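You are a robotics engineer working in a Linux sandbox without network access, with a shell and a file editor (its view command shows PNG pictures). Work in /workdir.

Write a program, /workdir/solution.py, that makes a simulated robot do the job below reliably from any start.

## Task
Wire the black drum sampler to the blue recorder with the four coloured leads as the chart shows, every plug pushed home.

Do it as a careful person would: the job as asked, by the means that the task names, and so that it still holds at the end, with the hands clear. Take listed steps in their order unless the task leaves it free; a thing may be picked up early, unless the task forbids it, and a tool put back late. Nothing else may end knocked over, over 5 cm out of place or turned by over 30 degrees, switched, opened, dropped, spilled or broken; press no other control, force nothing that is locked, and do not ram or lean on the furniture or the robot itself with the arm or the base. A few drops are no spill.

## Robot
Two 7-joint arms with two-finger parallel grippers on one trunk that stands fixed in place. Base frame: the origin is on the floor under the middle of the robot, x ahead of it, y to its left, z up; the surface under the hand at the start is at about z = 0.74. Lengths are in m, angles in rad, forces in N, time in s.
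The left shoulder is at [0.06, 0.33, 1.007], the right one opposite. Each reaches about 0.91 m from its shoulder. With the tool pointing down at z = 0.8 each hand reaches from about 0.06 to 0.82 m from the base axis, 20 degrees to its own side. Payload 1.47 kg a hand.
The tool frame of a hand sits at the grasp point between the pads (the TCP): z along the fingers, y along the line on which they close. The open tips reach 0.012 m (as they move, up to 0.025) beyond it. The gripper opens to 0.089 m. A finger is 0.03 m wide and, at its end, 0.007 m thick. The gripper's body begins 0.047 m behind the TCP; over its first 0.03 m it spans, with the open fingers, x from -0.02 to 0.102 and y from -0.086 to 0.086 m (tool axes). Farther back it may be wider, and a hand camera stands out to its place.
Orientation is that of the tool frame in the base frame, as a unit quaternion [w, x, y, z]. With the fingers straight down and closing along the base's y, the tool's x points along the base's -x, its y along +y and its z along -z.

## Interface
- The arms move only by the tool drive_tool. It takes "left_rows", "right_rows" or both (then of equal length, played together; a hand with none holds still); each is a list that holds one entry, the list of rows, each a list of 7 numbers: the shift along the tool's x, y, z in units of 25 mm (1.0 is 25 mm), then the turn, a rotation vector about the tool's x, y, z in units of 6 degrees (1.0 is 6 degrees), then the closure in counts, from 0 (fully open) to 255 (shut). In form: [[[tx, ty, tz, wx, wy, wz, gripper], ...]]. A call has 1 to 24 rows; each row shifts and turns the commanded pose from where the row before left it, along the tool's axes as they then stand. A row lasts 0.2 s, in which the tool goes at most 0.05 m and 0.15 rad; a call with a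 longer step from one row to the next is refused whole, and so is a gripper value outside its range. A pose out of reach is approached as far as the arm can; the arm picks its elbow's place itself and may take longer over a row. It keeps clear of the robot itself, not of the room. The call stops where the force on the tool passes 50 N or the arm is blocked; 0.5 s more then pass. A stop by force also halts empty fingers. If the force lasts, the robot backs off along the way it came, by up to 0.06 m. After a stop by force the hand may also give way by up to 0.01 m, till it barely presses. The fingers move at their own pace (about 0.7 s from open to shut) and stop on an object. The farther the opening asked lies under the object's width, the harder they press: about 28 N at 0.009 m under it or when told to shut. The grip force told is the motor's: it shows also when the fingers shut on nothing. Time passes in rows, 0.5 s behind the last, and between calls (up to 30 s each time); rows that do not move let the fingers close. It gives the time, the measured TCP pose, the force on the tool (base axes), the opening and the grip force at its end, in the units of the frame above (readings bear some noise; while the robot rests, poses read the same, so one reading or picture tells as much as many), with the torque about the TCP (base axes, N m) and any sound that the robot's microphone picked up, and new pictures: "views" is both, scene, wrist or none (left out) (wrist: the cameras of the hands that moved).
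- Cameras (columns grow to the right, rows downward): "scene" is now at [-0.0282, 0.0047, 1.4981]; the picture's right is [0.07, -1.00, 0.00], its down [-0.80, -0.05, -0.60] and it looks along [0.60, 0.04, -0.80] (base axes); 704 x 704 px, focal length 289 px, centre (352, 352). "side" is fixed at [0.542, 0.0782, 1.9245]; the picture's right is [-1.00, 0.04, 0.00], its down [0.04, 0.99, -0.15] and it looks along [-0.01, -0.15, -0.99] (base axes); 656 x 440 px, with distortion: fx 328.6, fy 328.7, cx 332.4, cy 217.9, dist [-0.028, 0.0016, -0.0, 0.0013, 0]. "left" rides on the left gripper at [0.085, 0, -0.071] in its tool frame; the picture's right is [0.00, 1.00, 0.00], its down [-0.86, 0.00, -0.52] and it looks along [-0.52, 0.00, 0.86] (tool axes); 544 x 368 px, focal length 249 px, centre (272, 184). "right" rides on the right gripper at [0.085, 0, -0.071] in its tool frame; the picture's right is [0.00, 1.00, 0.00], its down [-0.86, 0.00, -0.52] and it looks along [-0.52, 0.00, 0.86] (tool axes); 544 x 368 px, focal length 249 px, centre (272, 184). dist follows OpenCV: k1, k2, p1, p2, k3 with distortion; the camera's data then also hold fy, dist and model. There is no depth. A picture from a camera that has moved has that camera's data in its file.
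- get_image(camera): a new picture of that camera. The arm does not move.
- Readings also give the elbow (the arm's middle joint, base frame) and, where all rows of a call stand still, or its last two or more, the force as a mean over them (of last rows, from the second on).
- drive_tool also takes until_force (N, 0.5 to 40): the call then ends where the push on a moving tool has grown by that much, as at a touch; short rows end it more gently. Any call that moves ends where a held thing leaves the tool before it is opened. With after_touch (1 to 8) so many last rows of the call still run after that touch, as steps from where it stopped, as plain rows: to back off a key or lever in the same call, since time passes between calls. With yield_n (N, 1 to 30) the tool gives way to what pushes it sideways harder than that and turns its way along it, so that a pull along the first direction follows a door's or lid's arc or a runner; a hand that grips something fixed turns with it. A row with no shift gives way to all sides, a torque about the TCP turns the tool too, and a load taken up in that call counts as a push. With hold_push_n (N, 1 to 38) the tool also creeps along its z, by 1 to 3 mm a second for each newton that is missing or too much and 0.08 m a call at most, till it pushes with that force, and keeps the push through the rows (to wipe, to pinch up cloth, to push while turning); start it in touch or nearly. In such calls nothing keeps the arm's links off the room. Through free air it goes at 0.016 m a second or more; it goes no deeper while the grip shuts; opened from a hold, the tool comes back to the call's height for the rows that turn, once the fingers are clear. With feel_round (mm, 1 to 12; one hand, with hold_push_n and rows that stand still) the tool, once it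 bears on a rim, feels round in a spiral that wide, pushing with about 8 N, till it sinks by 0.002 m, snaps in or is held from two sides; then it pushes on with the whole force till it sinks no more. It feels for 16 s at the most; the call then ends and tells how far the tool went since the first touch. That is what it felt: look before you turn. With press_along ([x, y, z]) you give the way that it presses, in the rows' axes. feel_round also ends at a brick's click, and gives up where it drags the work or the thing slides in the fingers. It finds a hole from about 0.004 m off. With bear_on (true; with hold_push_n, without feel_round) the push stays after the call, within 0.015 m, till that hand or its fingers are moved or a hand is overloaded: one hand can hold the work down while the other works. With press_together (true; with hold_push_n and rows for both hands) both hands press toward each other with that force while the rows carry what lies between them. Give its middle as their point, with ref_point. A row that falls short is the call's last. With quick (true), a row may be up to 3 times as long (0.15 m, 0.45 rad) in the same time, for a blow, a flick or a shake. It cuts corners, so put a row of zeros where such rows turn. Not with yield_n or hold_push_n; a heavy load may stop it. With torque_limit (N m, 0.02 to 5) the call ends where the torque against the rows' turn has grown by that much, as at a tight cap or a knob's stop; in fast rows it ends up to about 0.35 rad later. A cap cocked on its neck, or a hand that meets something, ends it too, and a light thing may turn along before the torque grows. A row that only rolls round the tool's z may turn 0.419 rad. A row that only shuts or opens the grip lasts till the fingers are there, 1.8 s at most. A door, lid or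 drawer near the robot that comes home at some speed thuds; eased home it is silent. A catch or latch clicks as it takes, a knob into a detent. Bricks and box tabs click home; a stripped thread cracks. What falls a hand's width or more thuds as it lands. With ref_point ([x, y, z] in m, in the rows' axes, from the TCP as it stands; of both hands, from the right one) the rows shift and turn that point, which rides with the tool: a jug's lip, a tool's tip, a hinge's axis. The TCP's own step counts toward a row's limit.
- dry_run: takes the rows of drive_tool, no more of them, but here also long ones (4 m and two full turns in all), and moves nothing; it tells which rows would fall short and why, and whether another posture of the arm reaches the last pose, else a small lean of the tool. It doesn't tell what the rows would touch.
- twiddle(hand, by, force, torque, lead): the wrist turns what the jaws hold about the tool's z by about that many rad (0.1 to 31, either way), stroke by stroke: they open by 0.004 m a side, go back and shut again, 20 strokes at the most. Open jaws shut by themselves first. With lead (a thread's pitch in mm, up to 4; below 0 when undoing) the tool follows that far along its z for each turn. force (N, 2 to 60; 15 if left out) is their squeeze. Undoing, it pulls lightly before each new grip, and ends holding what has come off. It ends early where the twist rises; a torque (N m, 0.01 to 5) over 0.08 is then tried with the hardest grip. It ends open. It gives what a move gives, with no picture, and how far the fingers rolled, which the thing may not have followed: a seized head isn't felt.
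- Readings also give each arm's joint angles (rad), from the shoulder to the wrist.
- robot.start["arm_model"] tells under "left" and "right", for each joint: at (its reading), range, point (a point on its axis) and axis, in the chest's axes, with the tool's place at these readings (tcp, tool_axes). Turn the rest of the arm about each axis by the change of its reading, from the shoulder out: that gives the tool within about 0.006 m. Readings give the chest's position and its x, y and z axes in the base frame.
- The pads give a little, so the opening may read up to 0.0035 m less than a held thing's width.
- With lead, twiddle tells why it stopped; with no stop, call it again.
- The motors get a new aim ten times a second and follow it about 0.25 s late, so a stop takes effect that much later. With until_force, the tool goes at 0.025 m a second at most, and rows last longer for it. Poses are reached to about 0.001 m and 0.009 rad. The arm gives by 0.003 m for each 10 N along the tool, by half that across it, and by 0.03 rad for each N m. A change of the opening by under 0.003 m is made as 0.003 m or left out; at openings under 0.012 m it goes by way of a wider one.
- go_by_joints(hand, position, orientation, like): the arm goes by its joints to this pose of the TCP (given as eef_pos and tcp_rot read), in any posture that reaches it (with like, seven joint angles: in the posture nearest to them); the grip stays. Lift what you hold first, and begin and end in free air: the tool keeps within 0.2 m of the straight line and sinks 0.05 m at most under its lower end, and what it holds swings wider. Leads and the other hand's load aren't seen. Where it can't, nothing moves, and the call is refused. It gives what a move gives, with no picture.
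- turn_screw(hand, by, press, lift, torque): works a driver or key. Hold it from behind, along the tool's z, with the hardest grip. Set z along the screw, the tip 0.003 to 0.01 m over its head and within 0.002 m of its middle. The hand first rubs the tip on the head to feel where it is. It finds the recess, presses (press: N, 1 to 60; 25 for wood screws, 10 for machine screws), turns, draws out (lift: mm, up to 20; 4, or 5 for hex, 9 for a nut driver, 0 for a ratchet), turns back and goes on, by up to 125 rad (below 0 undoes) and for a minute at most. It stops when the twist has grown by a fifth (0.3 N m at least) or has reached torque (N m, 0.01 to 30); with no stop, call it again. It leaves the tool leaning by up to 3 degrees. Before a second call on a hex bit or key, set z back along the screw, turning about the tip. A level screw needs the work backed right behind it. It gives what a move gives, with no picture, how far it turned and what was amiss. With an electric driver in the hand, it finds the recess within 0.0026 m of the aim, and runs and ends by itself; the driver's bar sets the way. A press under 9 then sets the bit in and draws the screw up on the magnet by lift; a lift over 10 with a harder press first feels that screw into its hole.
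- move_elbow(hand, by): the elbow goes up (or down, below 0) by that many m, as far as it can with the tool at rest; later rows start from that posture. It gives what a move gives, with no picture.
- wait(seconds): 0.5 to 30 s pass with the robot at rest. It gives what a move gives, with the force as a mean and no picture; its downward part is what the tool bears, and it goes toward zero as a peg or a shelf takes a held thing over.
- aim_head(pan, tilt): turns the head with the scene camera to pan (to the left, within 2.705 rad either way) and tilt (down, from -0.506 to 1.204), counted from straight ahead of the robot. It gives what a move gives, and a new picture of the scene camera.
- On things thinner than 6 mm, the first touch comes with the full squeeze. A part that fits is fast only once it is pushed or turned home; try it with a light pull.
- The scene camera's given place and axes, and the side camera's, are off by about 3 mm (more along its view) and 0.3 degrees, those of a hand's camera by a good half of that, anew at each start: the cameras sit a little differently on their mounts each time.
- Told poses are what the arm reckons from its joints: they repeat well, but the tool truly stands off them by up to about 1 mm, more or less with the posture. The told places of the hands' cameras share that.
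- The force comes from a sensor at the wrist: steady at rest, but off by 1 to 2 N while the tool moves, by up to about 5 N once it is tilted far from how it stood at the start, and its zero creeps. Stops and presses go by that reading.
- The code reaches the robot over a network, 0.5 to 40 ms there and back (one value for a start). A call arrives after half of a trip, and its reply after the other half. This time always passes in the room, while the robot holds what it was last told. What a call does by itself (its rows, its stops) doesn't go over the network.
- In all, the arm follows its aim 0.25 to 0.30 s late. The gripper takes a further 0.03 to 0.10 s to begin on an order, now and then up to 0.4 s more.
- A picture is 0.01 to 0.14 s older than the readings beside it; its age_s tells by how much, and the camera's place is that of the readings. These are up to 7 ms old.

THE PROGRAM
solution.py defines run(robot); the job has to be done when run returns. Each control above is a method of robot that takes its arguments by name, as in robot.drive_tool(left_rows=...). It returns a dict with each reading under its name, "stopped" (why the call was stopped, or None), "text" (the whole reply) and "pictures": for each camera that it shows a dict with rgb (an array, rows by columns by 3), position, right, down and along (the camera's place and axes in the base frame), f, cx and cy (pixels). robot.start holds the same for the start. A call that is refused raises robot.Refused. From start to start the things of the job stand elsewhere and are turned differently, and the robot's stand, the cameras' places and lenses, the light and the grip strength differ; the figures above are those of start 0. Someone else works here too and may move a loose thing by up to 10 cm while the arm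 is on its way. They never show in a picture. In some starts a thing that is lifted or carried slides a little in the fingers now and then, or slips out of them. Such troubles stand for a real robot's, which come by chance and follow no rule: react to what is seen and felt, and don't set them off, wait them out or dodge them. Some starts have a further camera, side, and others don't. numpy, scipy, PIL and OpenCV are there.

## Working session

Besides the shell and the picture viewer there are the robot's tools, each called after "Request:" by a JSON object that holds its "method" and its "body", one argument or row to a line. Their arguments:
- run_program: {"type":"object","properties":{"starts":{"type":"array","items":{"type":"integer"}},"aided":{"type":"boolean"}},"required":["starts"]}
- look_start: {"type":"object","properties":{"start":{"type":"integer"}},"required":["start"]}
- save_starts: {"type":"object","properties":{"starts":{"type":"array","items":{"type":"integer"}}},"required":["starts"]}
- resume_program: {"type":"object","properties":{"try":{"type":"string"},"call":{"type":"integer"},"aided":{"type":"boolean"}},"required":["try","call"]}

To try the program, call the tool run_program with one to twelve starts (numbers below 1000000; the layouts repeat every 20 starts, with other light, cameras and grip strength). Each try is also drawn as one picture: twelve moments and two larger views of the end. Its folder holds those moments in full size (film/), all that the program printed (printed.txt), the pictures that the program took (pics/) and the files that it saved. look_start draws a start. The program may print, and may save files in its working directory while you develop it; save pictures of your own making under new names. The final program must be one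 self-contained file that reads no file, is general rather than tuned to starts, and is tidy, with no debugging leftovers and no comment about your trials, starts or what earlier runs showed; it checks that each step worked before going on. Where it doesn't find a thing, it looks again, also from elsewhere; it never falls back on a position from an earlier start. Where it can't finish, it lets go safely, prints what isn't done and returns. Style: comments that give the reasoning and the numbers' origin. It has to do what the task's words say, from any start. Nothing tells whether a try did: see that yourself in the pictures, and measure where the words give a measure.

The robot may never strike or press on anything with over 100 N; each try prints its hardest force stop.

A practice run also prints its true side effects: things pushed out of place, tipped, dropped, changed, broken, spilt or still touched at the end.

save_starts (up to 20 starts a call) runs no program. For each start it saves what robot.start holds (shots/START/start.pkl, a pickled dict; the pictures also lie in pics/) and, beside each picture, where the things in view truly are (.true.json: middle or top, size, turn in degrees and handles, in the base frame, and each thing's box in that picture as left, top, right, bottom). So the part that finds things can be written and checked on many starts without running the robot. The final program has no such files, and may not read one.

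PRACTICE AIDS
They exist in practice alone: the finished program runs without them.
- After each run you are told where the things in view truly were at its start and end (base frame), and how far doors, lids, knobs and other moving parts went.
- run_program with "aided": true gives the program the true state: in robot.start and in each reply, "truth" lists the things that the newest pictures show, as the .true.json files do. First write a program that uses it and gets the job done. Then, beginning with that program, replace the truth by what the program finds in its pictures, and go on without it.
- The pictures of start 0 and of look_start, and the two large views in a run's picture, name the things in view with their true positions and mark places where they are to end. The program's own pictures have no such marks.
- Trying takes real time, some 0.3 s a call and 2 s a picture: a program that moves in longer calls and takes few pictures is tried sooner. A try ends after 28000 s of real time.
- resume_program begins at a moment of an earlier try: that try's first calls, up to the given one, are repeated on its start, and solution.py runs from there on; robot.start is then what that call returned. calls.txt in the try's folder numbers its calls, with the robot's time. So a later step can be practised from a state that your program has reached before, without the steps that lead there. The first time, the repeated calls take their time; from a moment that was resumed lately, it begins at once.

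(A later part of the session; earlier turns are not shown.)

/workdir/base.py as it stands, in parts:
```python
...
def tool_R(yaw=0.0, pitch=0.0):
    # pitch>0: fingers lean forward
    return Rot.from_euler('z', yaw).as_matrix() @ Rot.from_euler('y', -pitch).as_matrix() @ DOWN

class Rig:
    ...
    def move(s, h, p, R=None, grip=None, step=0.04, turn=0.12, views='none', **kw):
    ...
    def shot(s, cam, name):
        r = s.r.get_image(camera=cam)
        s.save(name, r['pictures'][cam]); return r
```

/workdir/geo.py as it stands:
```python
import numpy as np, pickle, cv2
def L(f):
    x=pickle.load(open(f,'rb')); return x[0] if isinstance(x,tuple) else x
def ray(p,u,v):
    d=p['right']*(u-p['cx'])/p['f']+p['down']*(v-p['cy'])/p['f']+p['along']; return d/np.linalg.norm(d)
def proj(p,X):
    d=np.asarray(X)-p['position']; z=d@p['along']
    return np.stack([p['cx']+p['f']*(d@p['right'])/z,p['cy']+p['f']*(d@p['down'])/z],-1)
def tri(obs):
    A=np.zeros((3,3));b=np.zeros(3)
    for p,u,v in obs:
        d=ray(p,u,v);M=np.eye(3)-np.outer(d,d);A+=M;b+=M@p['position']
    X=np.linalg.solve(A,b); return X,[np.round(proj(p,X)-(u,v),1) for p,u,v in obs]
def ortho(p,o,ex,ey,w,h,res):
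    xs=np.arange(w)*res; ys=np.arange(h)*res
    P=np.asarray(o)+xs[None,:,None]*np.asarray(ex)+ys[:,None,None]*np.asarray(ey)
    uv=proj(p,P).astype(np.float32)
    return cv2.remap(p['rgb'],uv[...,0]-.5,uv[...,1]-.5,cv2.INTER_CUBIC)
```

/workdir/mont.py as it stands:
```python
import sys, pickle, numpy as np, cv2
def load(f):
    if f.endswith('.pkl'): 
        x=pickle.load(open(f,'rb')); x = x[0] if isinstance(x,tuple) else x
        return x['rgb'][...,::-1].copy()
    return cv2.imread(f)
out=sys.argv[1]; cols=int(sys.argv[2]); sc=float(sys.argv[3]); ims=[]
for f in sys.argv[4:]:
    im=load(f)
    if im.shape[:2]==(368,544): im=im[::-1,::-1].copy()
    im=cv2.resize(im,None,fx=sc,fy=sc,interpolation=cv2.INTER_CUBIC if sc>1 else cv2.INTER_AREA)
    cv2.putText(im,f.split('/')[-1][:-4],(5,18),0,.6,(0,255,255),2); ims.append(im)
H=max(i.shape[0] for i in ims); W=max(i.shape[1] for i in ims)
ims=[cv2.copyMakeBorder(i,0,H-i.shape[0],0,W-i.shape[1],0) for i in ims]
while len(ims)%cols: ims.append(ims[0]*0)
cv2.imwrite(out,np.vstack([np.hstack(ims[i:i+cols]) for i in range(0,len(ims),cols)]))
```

```bash
cd /workdir && R=runs/004_start0; cat $R/printed.txt | cut -c1-200 | head -60; python3 mont.py tmp/m.png 3 1 $R/{b,c,d,e,f,g,i3,j3,i7,k,l}.pkl
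```

```text
above [0.5959, 0.2849, 0.8079] [0.0, -0.173, 0.985, 0.001] [-0.3, 0.2, -0.2] [-0.03, -0.05, 0.0] 0.0327 0.1 None []
low [0.5963, 0.2852, 0.7761] [0.002, -0.173, 0.985, -0.002] [0.1, -0.1, -0.2] [-0.01, 0.0, 0.0] 0.0327 0.0 None []
stopped stopped in row 13 (left hand): the force on the tool changed by as much as was asked; the commanded pose now lies on the row's line, as far along as the tool got
touch [0.5949, 0.2862, 0.7647] [0.002, -0.173, 0.985, -0.001] [-0.1, 0.1, 0.3] [-0.01, -0.01, 0.0] 0.0327 0.0 stopped in row 13 (left hand): the force on the tool changed by as much as was asked; the 
up [0.595, 0.2863, 0.7667] [-0.002, -0.173, 0.985, -0.001] [-0.2, 0.3, 0.1] [-0.04, -0.02, 0.0] 0.0327 0.0 None []
shut [0.5948, 0.2863, 0.7669] [0.001, -0.173, 0.985, -0.002] [-0.4, 0.8, 0.5] [-0.11, 0.02, -0.01] 0.0141 28.2 None []
shut [0.5948, 0.2863, 0.7669] [0.001, -0.173, 0.985, -0.002] [-0.2, 0.8, 0.5] [-0.11, 0.02, -0.01] 0.0141 28.0 None []
   truth [([0.604, 0.289, 0.747], -70.0, 91), ([0.624, 0.237, 0.747], -70.0, 90)]
lift [0.5948, 0.2858, 0.8065] [0.0, -0.173, 0.985, 0.003] [-0.7, -0.1, -0.2] [0.01, -0.09, 0.0] 0.0141 28.0 None []
   truth [([0.604, 0.289, 0.787], -70.0, 91), ([0.624, 0.236, 0.747], -69.0, 90)]
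carry [0.521, 0.2097, 0.8307] [-0.001, -0.005, 1.0, -0.001] [-0.1, 0.4, -0.3] [-0.06, -0.04, 0.0] 0.0141 28.0 None []
pre [0.5344, 0.0859, 0.8074] [-0.001, 0.0, 1.0, 0.003] [0.3, 0.4, 0.0] [-0.07, 0.0, -0.01] 0.0141 27.9 None []
   truth [([0.544, 0.086, 0.787], -90.0, 90), ([0.556, 0.215, 0.747], -58.0, 90)]
r [0.5002, -0.1504, 0.9202] [0.132, -0.43, 0.891, 0.062] [-0.9, 0.1, -0.4] [-0.01, -0.15, -0.04] 0.0889 0.1 None []
r [0.5295, -0.0793, 0.8598] [0.224, -0.422, 0.872, 0.108] [-1.2, 0.4, -0.9] [0.02, -0.19, -0.09] 0.0889 0.1 None []
pre [0.5401, 0.0866, 0.807] [-0.002, -0.004, 1.0, -0.002] [-0.1, 0.0, -0.3] [0.0, -0.03, -0.01] 0.0141 28.1 None []
0 [0.5425, 0.0869, 0.8069] [-0.002, -0.004, 1.0, -0.002] [0.0, 0.3, -0.2] [-0.04, -0.01, -0.01] 0.0141 28.1 None []
1 [0.5442, 0.0858, 0.8062] [-0.003, -0.003, 1.0, -0.002] [-1.2, -0.9, -1.0] [-0.04, 0.01, -0.06] 0.0141 27.7 None []
2 [0.5447, 0.0857, 0.8057] [-0.002, -0.001, 1.0, -0.002] [-4.1, -1.4, -1.6] [-0.05, 0.04, -0.08] 0.0141 27.7 None []
3 [0.5472, 0.0855, 0.8049] [-0.003, -0.001, 1.0, -0.002] [-2.2, -1.7, -3.2] [-0.1, 0.05, -0.11] 0.0141 27.5 None []
   truth [([0.557, 0.085, 0.785], -90.0, 90), ([0.555, 0.214, 0.747], -57.0, 90)]
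4 [0.5484, 0.0857, 0.8048] [-0.003, 0.0, 1.0, -0.002] [-2.2, -2.3, -3.1] [-0.1, 0.07, -0.13] 0.0141 27.8 None []
5 [0.5512, 0.0859, 0.8047] [-0.002, 0.0, 1.0, -0.002] [-1.7, -2.4, -3.2] [-0.14, 0.14, -0.12] 0.0141 28.0 None []
6 [0.5528, 0.0856, 0.8047] [-0.003, 0.001, 1.0, -0.002] [-2.0, -2.7, -3.4] [-0.08, 0.17, -0.15] 0.0141 28.2 None []
7 [0.5549, 0.0857, 0.8047] [-0.003, 0.001, 1.0, -0.002] [-2.9, -2.6, -3.2] [-0.08, 0.16, -0.14] 0.0141 28.1 None []
   truth [([0.565, 0.085, 0.785], -90.0, 90), ([0.555, 0.214, 0.747], -57.0, 90)]
8 [0.5568, 0.0856, 0.8047] [-0.003, 0.001, 1.0, -0.002] [-3.1, -2.7, -3.1] [-0.06, 0.14, -0.13] 0.0141 28.1 None []
9 [0.5588, 0.0856, 0.8048] [-0.003, 0.001, 1.0, -0.002] [-3.0, -2.3, -2.9] [-0.1, 0.14, -0.12] 0.0141 27.9 None []
10 [0.5603, 0.0856, 0.8046] [-0.003, 0.0, 1.0, -0.002] [-3.6, -2.3, -2.5] [-0.07, 0.16, -0.11] 0.0141 28.1 None []
11 [0.5615, 0.0856, 0.8048] [-0.003, 0.0, 1.0, -0.002] [-5.4, -1.8, -1.4] [-0.07, 0.14, -0.1] 0.0141 28.2 None []
   truth [([0.571, 0.085, 0.785], -90.0, 90), ([0.555, 0.213, 0.747], -57.0, 90)]
12 [0.5624, 0.0856, 0.8048] [-0.003, 0.0, 1.0, -0.001] [-7.2, -1.5, -0.8] [-0.05, 0.15, -0.08] 0.0141 27.6 None []
13 [0.5639, 0.0855, 0.8049] [-0.004, 0.0, 1.0, -0.001] [-9.0, -1.1, 0.0] [-0.04, 0.16, -0.06] 0.0141 27.9 None []
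14 [0.566, 0.0854, 0.8049] [-0.004, 0.0, 1.0, -0.001] [-8.9, -1.2, -0.3] [-0.02, 0.18, -0.06] 0.0141 27.9 None []
15 [0.5675, 0.0856, 0.805] [-0.004, 0.0, 1.0, -0.001] [-8.9, -0.7, -0.3] [-0.08, 0.2, -0.06] 0.0141 27.8 None []
   truth [([0.577, 0.085, 0.785], -90.0, 90), ([0.555, 0.213, 0.747], -55.0, 90)]
16 [0.5703, 0.0855, 0.8047] [-0.004, 0.0, 1.0, -0.001] [-8.8, -1.2, -0.2] [-0.06, 0.17, -0.06] 0.0141 28.2 None []
17 [0.5719, 0.0855, 0.8049] [-0.004, 0.0, 1.0, -0.001] [-9.0, -1.2, 0.3] [-0.03, 0.17, -0.06] 0.0141 28.1 None ['heard: snap']
18 [0.5733, 0.0853, 0.8048] [-0.004, -0.001, 1.0, -0.001] [-11.6, -0.6, 1.3] [-0.05, 0.11, -0.03] 0.0141 28.1 None []
19 [0.5734, 0.0853, 0.8048] [-0.004, -0.001, 1.0, -0.001] [-14.5, 0.1, 2.6] [-0.03, 0.08, 0.0] 0.0141 27.4 None []
   truth [([0.583, 0.085, 0.785], -90.0, 90), ([0.555, 0.213, 0.747], -53.0, 90)]
20 [0.5734, 0.0853, 0.8048] [-0.005, -0.001, 1.0, 0.0] [-18.9, 1.0, 4.4] [-0.01, 0.04, 0.03] 0.0141 28.7 None []
21 [0.5735, 0.0852, 0.8048] [-0.008, -0.001, 1.0, 0.001] [-23.1, 2.8, 6.4] [0.04, 0.12, 0.04] 0.0141 28.1 None []
time_s: 45.5
left_eef_pos: [0.5735, 0.0852, 0.8048]
left_tcp_rot: [-0.008, -0.001, 1.0, 0.001]
left_ft_force: [-23.1, 2.8, 6.4]
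left_wrist_torque: [0.04, 0.12, 0.04]
left_finger_gap: 0.0141
left_gripper_force: 28.1
left_joint angles: [0.593, 0.545, -0.171, 1.789, 0.126, 0.833, -2.78]
left_elbow: [0.2279, 0.2281, 1.231]
right_eef_pos: [0.5291, -0.0798, 0.86]
right_tcp_rot: [0.225, -0.422, 0.871, 0.109]
right_ft_force: [-1.3, 0.6, -0.6]
right_wrist_torque: [-0.03, -0.19, -0.09]
right_finger_gap: 0.0889
right_gripper_force: 0.0
right_joint angles: [2.199, -0.857, -1.766, 2.264, -1.258, 0.522, -2.8]
right_elbow: [0.236, -0.4838, 1.1912]
```

View /workdir/tmp/m.png

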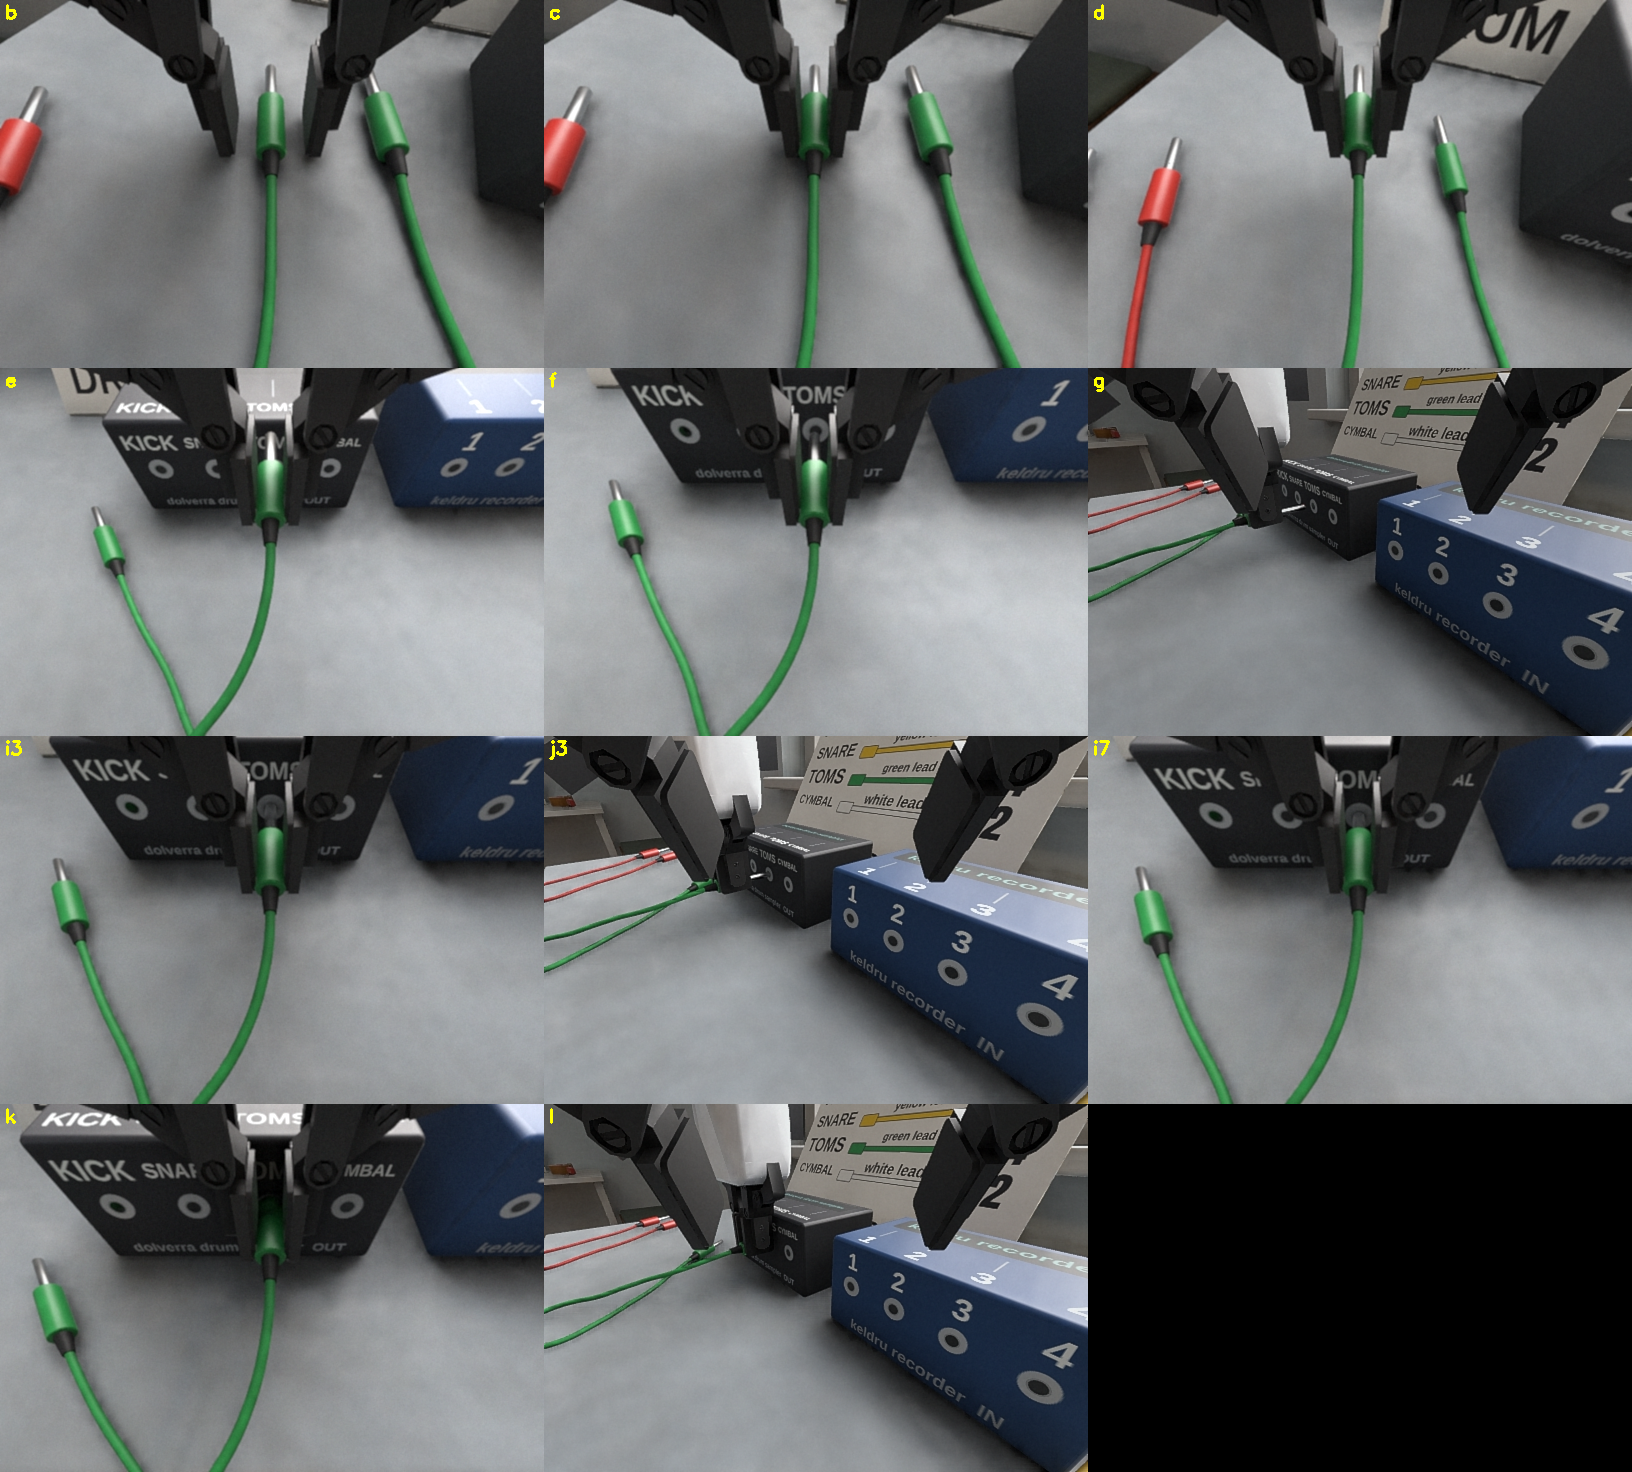

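```bash
cd /workdir && cat base.py > solution.py; cat >> solution.py <<'EOF'

def run(robot):
    import time
    g = Rig(robot); np.set_printoptions(precision=4, suppress=True)
    def show(t, h='left'):
        r = g.last; print(t, r[h + '_eef_pos'], r[h + '_tcp_rot'], r[h + '_joint angles'], r[h + '_elbow'], r['time_s'], r['stopped'])
    def dry(h, p, R):
        rows = g.rows(h, [(p, R)], 0, 1.0, 3.0); t = time.time()
        r = robot.dry_run(**{h + '_rows': [rows]}); print('DRY', p, {k: v for k, v in r.items() if k != 'truth'}, round(time.time() - t, 2))
    g.move('right', [0.30, -0.55, 1.05], tool_R(-0.8)); show('park', 'right')
    g.move('left', [0.45, 0.33, 0.95], tool_R(0.2, 0.26)); show('a')
    for p, yaw in [([0.66, 0.54, 0.78], -28), ([0.66, 0.54, 0.78], -10), ([0.58, 0.42, 0.78], -32), ([0.76, 0.48, 0.78], -24), ([0.5, 0.3, 0.78], 100), ([0.5, 0.3, 0.78], 170), ([0.86, 0.3, 0.78], 0)]:
        dry('left', p, tool_R(np.radians(yaw), 0.26))
    for roll in (0, -15, -30):
        dry('left', [0.62, -0.26, 0.805], Rot.from_euler('x', np.radians(roll)).as_matrix() @ tool_R(0, 0.26))
    g.move('left', [0.58, 0.42, 0.88], tool_R(np.radians(-32), 0.26)); show('b')
    g.move('left', [0.66, 0.54, 0.88], tool_R(np.radians(-28), 0.26)); show('c'); print(g.last['text'])
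    g.move('left', [0.50, 0.2, 0.90], tool_R(0, 0.26)); show('d')
    g.move('left', [0.62, -0.26, 0.89], Rot.from_euler('x', np.radians(-30)).as_matrix() @ tool_R(0, 0.26)); show('e'); g.shot('scene', 'e'); g.shot('side', 'e2')
    g.move('left', [0.45, 0.15, 0.95], tool_R(0, 0.0), grip=180); show('f')
    g.move('right', [0.45, -0.15, 1.0], tool_R(np.radians(90), 0.9)); show('g', 'right'); g.shot('right', 'g')
    g.move('left', [0.45, 0.15, 0.95], tool_R(np.radians(90), 0.0)); show('f'); g.shot('right', 'h')
    g.move('left', [0.45, 0.15, 0.95], tool_R(np.radians(90), 0.0), grip=100); g.last = robot.wait(seconds=0.5); g.shot('right', 'i')
EOF
```

```text
(no output)
```

Request:
{"method": "run_program", "body": {
  "starts": [0]
}}

```text
start 0: the program ran to its end; ended at 30 s after 26 calls; force stops 0; side effects: none; picture: runs/005_start0/film.png
truly, at the start (base frame, m): red lead middle [0.407, 0.349, 0.743]; red plug middle [0.52, 0.443, 0.747], turned -61.0 degrees; red plug middle [0.547, 0.395, 0.747], turned -61.0 degrees; yellow lead middle [0.619, -0.226, 0.743]; yellow plug middle [0.767, -0.251, 0.747], turned -125.0 degrees; yellow plug middle [0.735, -0.296, 0.747], turned -125.0 degrees; green lead middle [0.478, 0.213, 0.743]; green plug middle [0.604, 0.289, 0.747], turned -70.0 degrees; green plug middle [0.624, 0.237, 0.747], turned -70.0 degrees; white lead middle [0.573, -0.373, 0.743]; white plug middle [0.72, -0.386, 0.747], turned -106.0 degrees; white plug middle [0.705, -0.44, 0.747], turned -106.0 degrees; wiring chart middle [0.822, 0.107, 0.873], turned -92.0 degrees
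truly, at the end (base frame, m): red lead middle [0.407, 0.349, 0.743]; red plug middle [0.52, 0.443, 0.747], turned -61.0 degrees; red plug middle [0.547, 0.395, 0.747], turned -61.0 degrees; yellow lead middle [0.619, -0.226, 0.743]; yellow plug middle [0.767, -0.251, 0.747], turned -125.0 degrees; yellow plug middle [0.735, -0.296, 0.747], turned -125.0 degrees; green lead middle [0.478, 0.213, 0.743]; green plug middle [0.604, 0.289, 0.747], turned -70.0 degrees; green plug middle [0.624, 0.237, 0.747], turned -70.0 degrees; white lead middle [0.573, -0.373, 0.743]; white plug middle [0.72, -0.386, 0.747], turned -106.0 degrees; white plug middle [0.705, -0.44, 0.747], turned -106.0 degrees; wiring chart middle [0.822, 0.107, 0.873], turned -92.0 degrees
; no clear posture reaches the last pose from here; it does with the tool turned by [-0.506, -0.035, -0.122] rad about the base axes)', 'left hand would fall short': 'row 1 (row 1: the arm is stretched; short by 0.007 m and 0.0 rad; no clear posture reaches the last pose from here; it does with the tool turned by [-0.506, -0.035, -0.122] rad about the base axes)', 'pictures': {}} 0.34
DRY [0.62, -0.26, 0.805] {'stopped': None, 'text': 'every row is in reach', 'every row is in reach': '', 'pictures': {}} 0.1
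b [0.574, 0.4173, 0.8849] [0.125, 0.256, 0.958, -0.033] [1.669, -1.546, -1.333, 2.058, -1.457, 1.508, -3.063] [0.14, 0.6159, 1.0269] 7.4 None
c [0.5801, 0.428, 0.8819] [0.126, 0.244, 0.961, -0.028] [1.752, -1.799, -1.192, 2.033, -1.648, 1.751, -3.061] [0.1599, 0.606, 0.959] 9.0 None
time_s: 9.0
left_eef_pos: [0.5801, 0.428, 0.8819]
left_tcp_rot: [0.126, 0.244, 0.961, -0.028]
left_ft_force: [-0.6, 0.4, -0.1]
left_wrist_torque: [-0.06, -0.1, 0.0]
left_finger_gap: 0.0889
left_gripper_force: 0.1
left_joint angles: [1.752, -1.799, -1.192, 2.033, -1.648, 1.751, -3.061]
left_elbow: [0.1599, 0.606, 0.959]
left hand out of reach, approached as far as the arm can: row 1 (row 1: joint 7 at its end (1 is at the shoulder); short by 0.025 m and 0.017 rad)
right_eef_pos: [0.299, -0.5499, 1.0493]
right_tcp_rot: [0.002, 0.391, 0.921, -0.001]
right_ft_force: [0.1, 0.1, 0.1]
right_wrist_torque: [-0.01, 0.02, 0.0]
right_finger_gap: 0.0889
right_gripper_force: 0.1
right_joint angles: [0.637, -1.049, -0.829, 2.231, -0.707, 1.726, -2.334]
right_elbow: [-0.1069, -0.502, 1.1839]
left joints allow a turn about the tool's z of: [0.0, -6.109]
chest position: [-0.0001, 0.0002, 1.007]
chest axes: [[1.0, 0.0, 0.0], [0.0, 1.0, 0.0], [0.0, 0.0, 1.0]]
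head pan, tilt: [0.065, 0.927]
d [0.4996, 0.2001, 0.9017] [0.128, 0.002, 0.992, 0.0] [2.056, -1.503, -1.234, 2.306, -1.536, 1.686, -1.923] [0.2401, 0.5651, 1.0439] 11.0 None
e [0.6203, -0.2592, 0.8915] [0.125, -0.035, 0.957, -0.258] [0.897, 1.007, -0.222, 0.963, 0.536, 0.67, -2.574] [0.24, 0.1221, 1.1199] 15.8 None
f [0.4503, 0.1486, 0.9502] [-0.001, 0.001, 1.0, 0.001] [0.869, -0.119, -0.421, 2.211, -0.058, 1.042, -2.663] [0.0852, 0.3339, 1.3041] 19.6 None
g [0.4132, -0.2471, 1.0138] [0.26, -0.415, 0.831, 0.263] [1.613, -2.023, -0.963, 2.513, -1.133, 1.557, -3.063] [0.1151, -0.605, 0.9062] 23.4 None
f [0.4492, 0.1512, 0.9504] [0.001, 0.709, -0.705, 0.0] [0.742, -0.122, -0.302, 2.218, -0.038, 1.04, -1.105] [0.081, 0.3321, 1.3037] 27.6 None
```

```bash
cd /workdir && R=runs/005_start0; cat $R/printed.txt | cut -c1-700 | head -60; python3 mont.py tmp/m.png 2 1.3 $R/{g,h,i,e2}.pkl
```

```text
park [0.2987, -0.5499, 1.0493] [0.001, 0.391, 0.92, 0.001] [0.637, -1.051, -0.831, 2.231, -0.705, 1.726, -2.334] [-0.107, -0.5021, 1.1832] 2.8 None
a [0.4501, 0.3293, 0.95] [0.128, -0.097, 0.987, 0.01] [0.447, -0.459, -0.407, 2.573, -0.342, 0.77, -2.67] [-0.009, 0.386, 1.2909] 4.4 None
DRY [0.66, 0.54, 0.78] {'stopped': None, 'text': 'left hand would fall short: row 1 (row 1: joint 7 at its end (1 is at the shoulder); short by 0.073 m and 0.157 rad; another posture of the arm reaches the last pose)', 'left hand would fall short': 'row 1 (row 1: joint 7 at its end (1 is at the shoulder); short by 0.073 m and 0.157 rad; another posture of the arm reaches the last pose)', 'pictures': {}} 0.24
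DRY [0.66, 0.54, 0.78] {'stopped': None, 'text': 'every row is in reach', 'every row is in reach': '', 'pictures': {}} 0.1
DRY [0.58, 0.42, 0.78] {'stopped': None, 'text': 'left hand would fall short: row 1 (row 1: joint 7 at its end (1 is at the shoulder); short by 0.009 m and 0.035 rad; another posture of the arm reaches the last pose)', 'left hand would fall short': 'row 1 (row 1: joint 7 at its end (1 is at the shoulder); short by 0.009 m and 0.035 rad; another posture of the arm reaches the last pose)', 'pictures': {}} 0.27
DRY [0.76, 0.48, 0.78] {'stopped': None, 'text': 'left hand would fall short: row 1 (row 1: joint 7 at its end (1 is at the shoulder); short by 0.059 m and 0.087 rad; another posture of the arm reaches the last pose)', 'left hand would fall short': 'row 1 (row 1: joint 7 at its end (1 is at the shoulder); short by 0.059 m and 0.087 rad; another posture of the arm reaches the last pose)', 'pictures': {}} 0.39
DRY [0.5, 0.3, 0.78] {'stopped': None, 'text': 'every row is in reach', 'every row is in reach': '', 'pictures': {}} 0.12
DRY [0.5, 0.3, 0.78] {'stopped': None, 'text': 'every row is in reach', 'every row is in reach': '', 'pictures': {}} 0.12
DRY [0.86, 0.3, 0.78] {'stopped': None, 'text': 'left hand would fall short: row 1 (row 1: joint 7 at its end (1 is at the shoulder); short by 0.016 m and 0.0 rad; no clear posture reaches the last pose from here; it does with the tool turned by [0.0, -0.524, 0.0] rad about the base axes)', 'left hand would fall short': 'row 1 (row 1: joint 7 at its end (1 is at the shoulder); short by 0.016 m and 0.0 rad; no clear posture reaches the last pose from here; it does with the tool turned by [0.0, -0.524, 0.0] rad about the base axes)', 'pictures': {}} 0.45
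DRY [0.62, -0.26, 0.805] {'stopped': None, 'text': 'left hand would fall short: row 1 (row 1: the arm is stretched; short by 0.056 m and 0.017 rad; no clear posture reaches the last pose from here; it does with the tool turned by [-0.349, -0.367, -0.105] rad about the base axes)', 'left hand would fall short': 'row 1 (row 1: the arm is stretched; short by 0.056 m and 0.017 rad; no clear posture reaches the last pose from here; it does with the tool turned by [-0.349, -0.367, -0.105] rad about the base axes)', 'pictures': {}} 0.43
DRY [0.62, -0.26, 0.805] {'stopped': None, 'text': 'left hand would fall short: row 1 (row 1: the arm is stretched; short by 0.007 m and 0.0 rad; no clear posture reaches the last pose from here; it does with the tool turned by [-0.506, -0.035, -0.122] rad about the base axes)', 'left hand would fall short': 'row 1 (row 1: the arm is stretched; short by 0.007 m and 0.0 rad; no clear posture reaches the last pose from here; it does with the tool turned by [-0.506, -0.035, -0.122] rad about the base axes)', 'pictures': {}} 0.34
DRY [0.62, -0.26, 0.805] {'stopped': None, 'text': 'every row is in reach', 'every row is in reach': '', 'pictures': {}} 0.1
b [0.574, 0.4173, 0.8849] [0.125, 0.256, 0.958, -0.033] [1.669, -1.546, -1.333, 2.058, -1.457, 1.508, -3.063] [0.14, 0.6159, 1.0269] 7.4 None
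c [0.5801, 0.428, 0.8819] [0.126, 0.244, 0.961, -0.028] [1.752, -1.799, -1.192, 2.033, -1.648, 1.751, -3.061] [0.1599, 0.606, 0.959] 9.0 None
time_s: 9.0
left_eef_pos: [0.5801, 0.428, 0.8819]
left_tcp_rot: [0.126, 0.244, 0.961, -0.028]
left_ft_force: [-0.6, 0.4, -0.1]
left_wrist_torque: [-0.06, -0.1, 0.0]
left_finger_gap: 0.0889
left_gripper_force: 0.1
left_joint angles: [1.752, -1.799, -1.192, 2.033, -1.648, 1.751, -3.061]
left_elbow: [0.1599, 0.606, 0.959]
left hand out of reach, approached as far as the arm can: row 1 (row 1: joint 7 at its end (1 is at the shoulder); short by 0.025 m and 0.017 rad)
right_eef_pos: [0.299, -0.5499, 1.0493]
right_tcp_rot: [0.002, 0.391, 0.921, -0.001]
right_ft_force: [0.1, 0.1, 0.1]
right_wrist_torque: [-0.01, 0.02, 0.0]
right_finger_gap: 0.0889
right_gripper_force: 0.1
right_joint angles: [0.637, -1.049, -0.829, 2.231, -0.707, 1.726, -2.334]
right_elbow: [-0.1069, -0.502, 1.1839]
left joints allow a turn about the tool's z of: [0.0, -6.109]
chest position: [-0.0001, 0.0002, 1.007]
chest axes: [[1.0, 0.0, 0.0], [0.0, 1.0, 0.0], [0.0, 0.0, 1.0]]
head pan, tilt: [0.065, 0.927]
d [0.4996, 0.2001, 0.9017] [0.128, 0.002, 0.992, 0.0] [2.056, -1.503, -1.234, 2.306, -1.536, 1.686, -1.923] [0.2401, 0.5651, 1.0439] 11.0 None
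e [0.6203, -0.2592, 0.8915] [0.125, -0.035, 0.957, -0.258] [0.897, 1.007, -0.222, 0.963, 0.536, 0.67, -2.574] [0.24, 0.1221, 1.1199] 15.8 None
f [0.4503, 0.1486, 0.9502] [-0.001, 0.001, 1.0, 0.001] [0.869, -0.119, -0.421, 2.211, -0.058, 1.042, -2.663] [0.0852, 0.3339, 1.3041] 19.6 None
g [0.4132, -0.2471, 1.0138] [0.26, -0.415, 0.831, 0.263] [1.613, -2.023, -0.963, 2.513, -1.133, 1.557, -3.063] [0.1151, -0.605, 0.9062] 23.4 None
f [0.4492, 0.1512, 0.9504] [0.001, 0.709, -0.705, 0.0] [0.742, -0.122, -0.302, 2.218, -0.038, 1.04, -1.105] [0.081, 0.3321, 1.3037] 27.6 None
```

View /workdir/tmp/m.png

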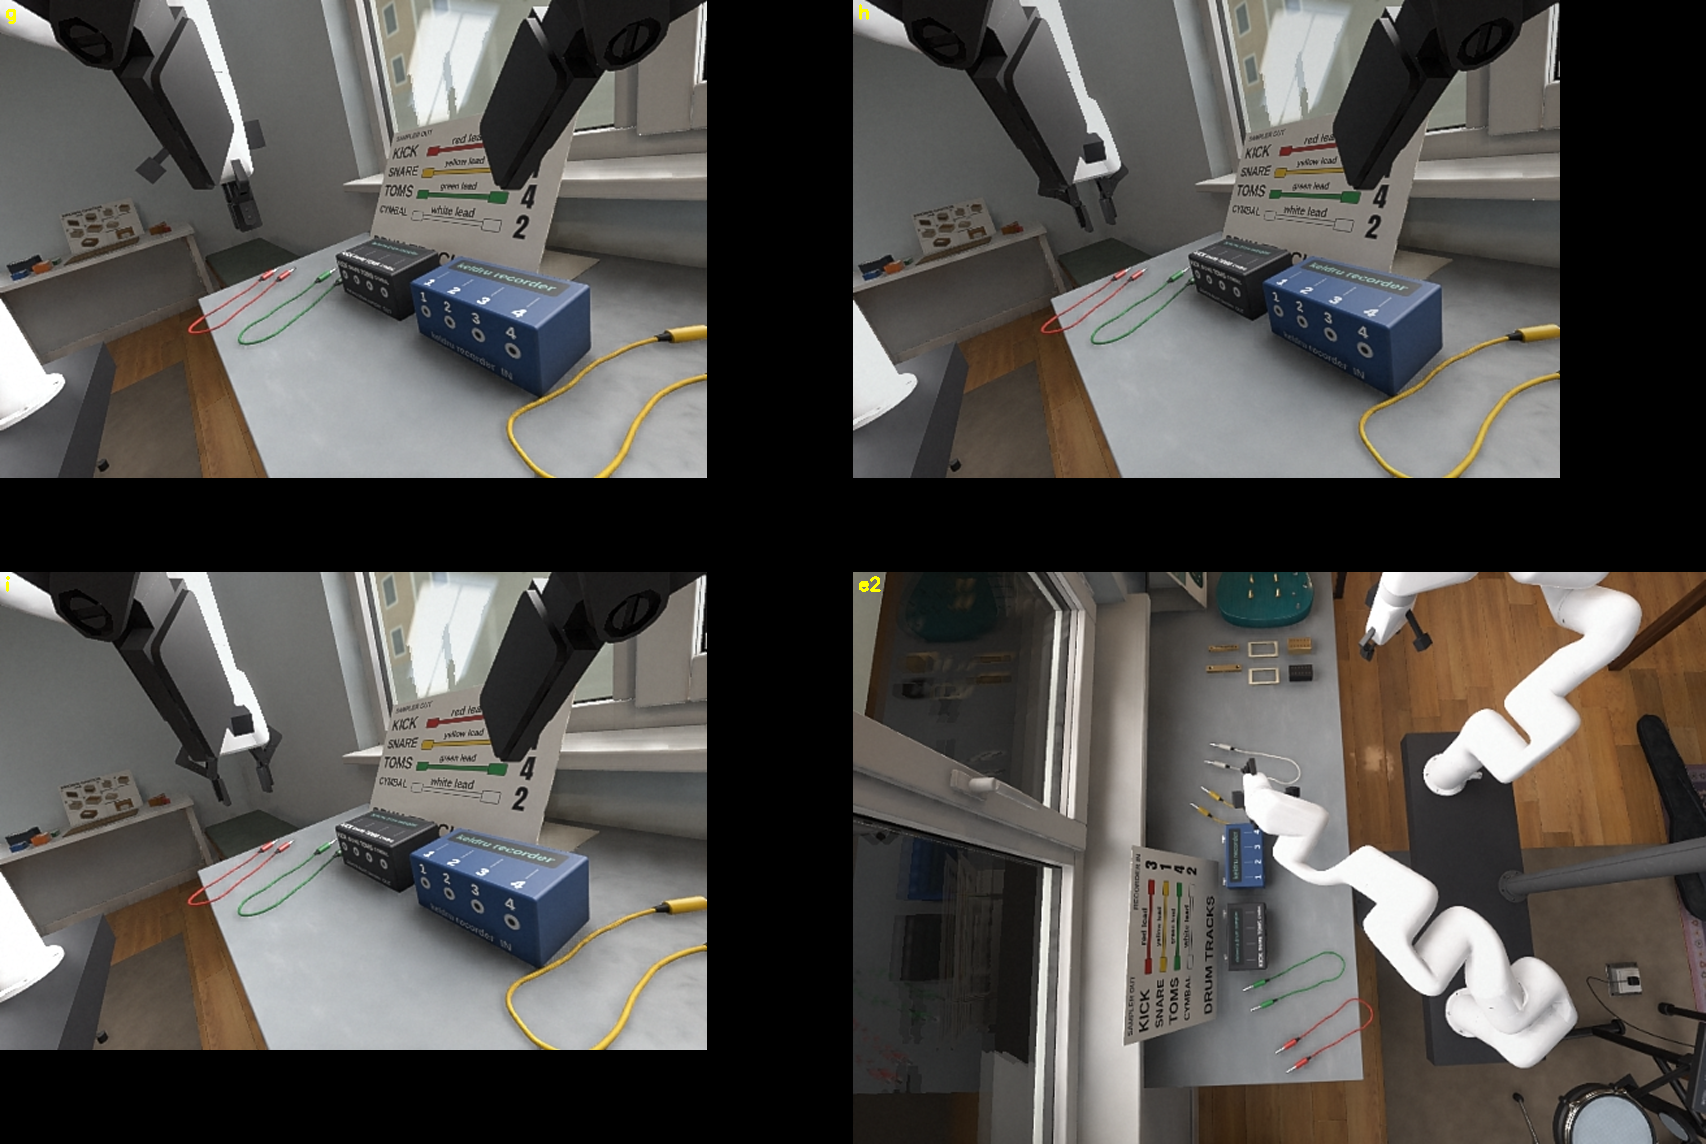

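```bash
cd /workdir && python3 -c "
from geo import *
import json
rows=[]
for s in range(20):
    d=pickle.load(open(f'shots/{s}/start.pkl','rb'))
    t=json.load(open(f'shots/{s}/pics/000_scene.true.json'))['things']
    row=[]
    for col in ['red','green','yellow','white']:
        ps=[x for x in t if x['name']==col+' plug']
        c=np.mean([x['centre'] for x in ps],0)
        p=d['pictures']['left' if col in('red','green') else 'right']
        im=ortho(p,[c[0]+.07,c[1]+.1,0.747],[0,-1,0],[-1,0,0],200,160,0.001)
        row.append(im)
    row=np.hstack(row); cv2.putText(row,str(s),(2,16),0,.6,(255,255,0),2); rows.append(row)
cv2.imwrite('tmp/m.png',np.hstack([np.vstack(rows[:10]),np.vstack(rows[10:])])[...,::-1])
"; python3 -c "import torch" ; python3 -c "import mujoco"; pip list 2>/dev/null | head -40
```

```text
Traceback (most recent call last):
  File "<string>", line 1, in <module>
    import torch
ModuleNotFoundError: No module named 'torch'
```

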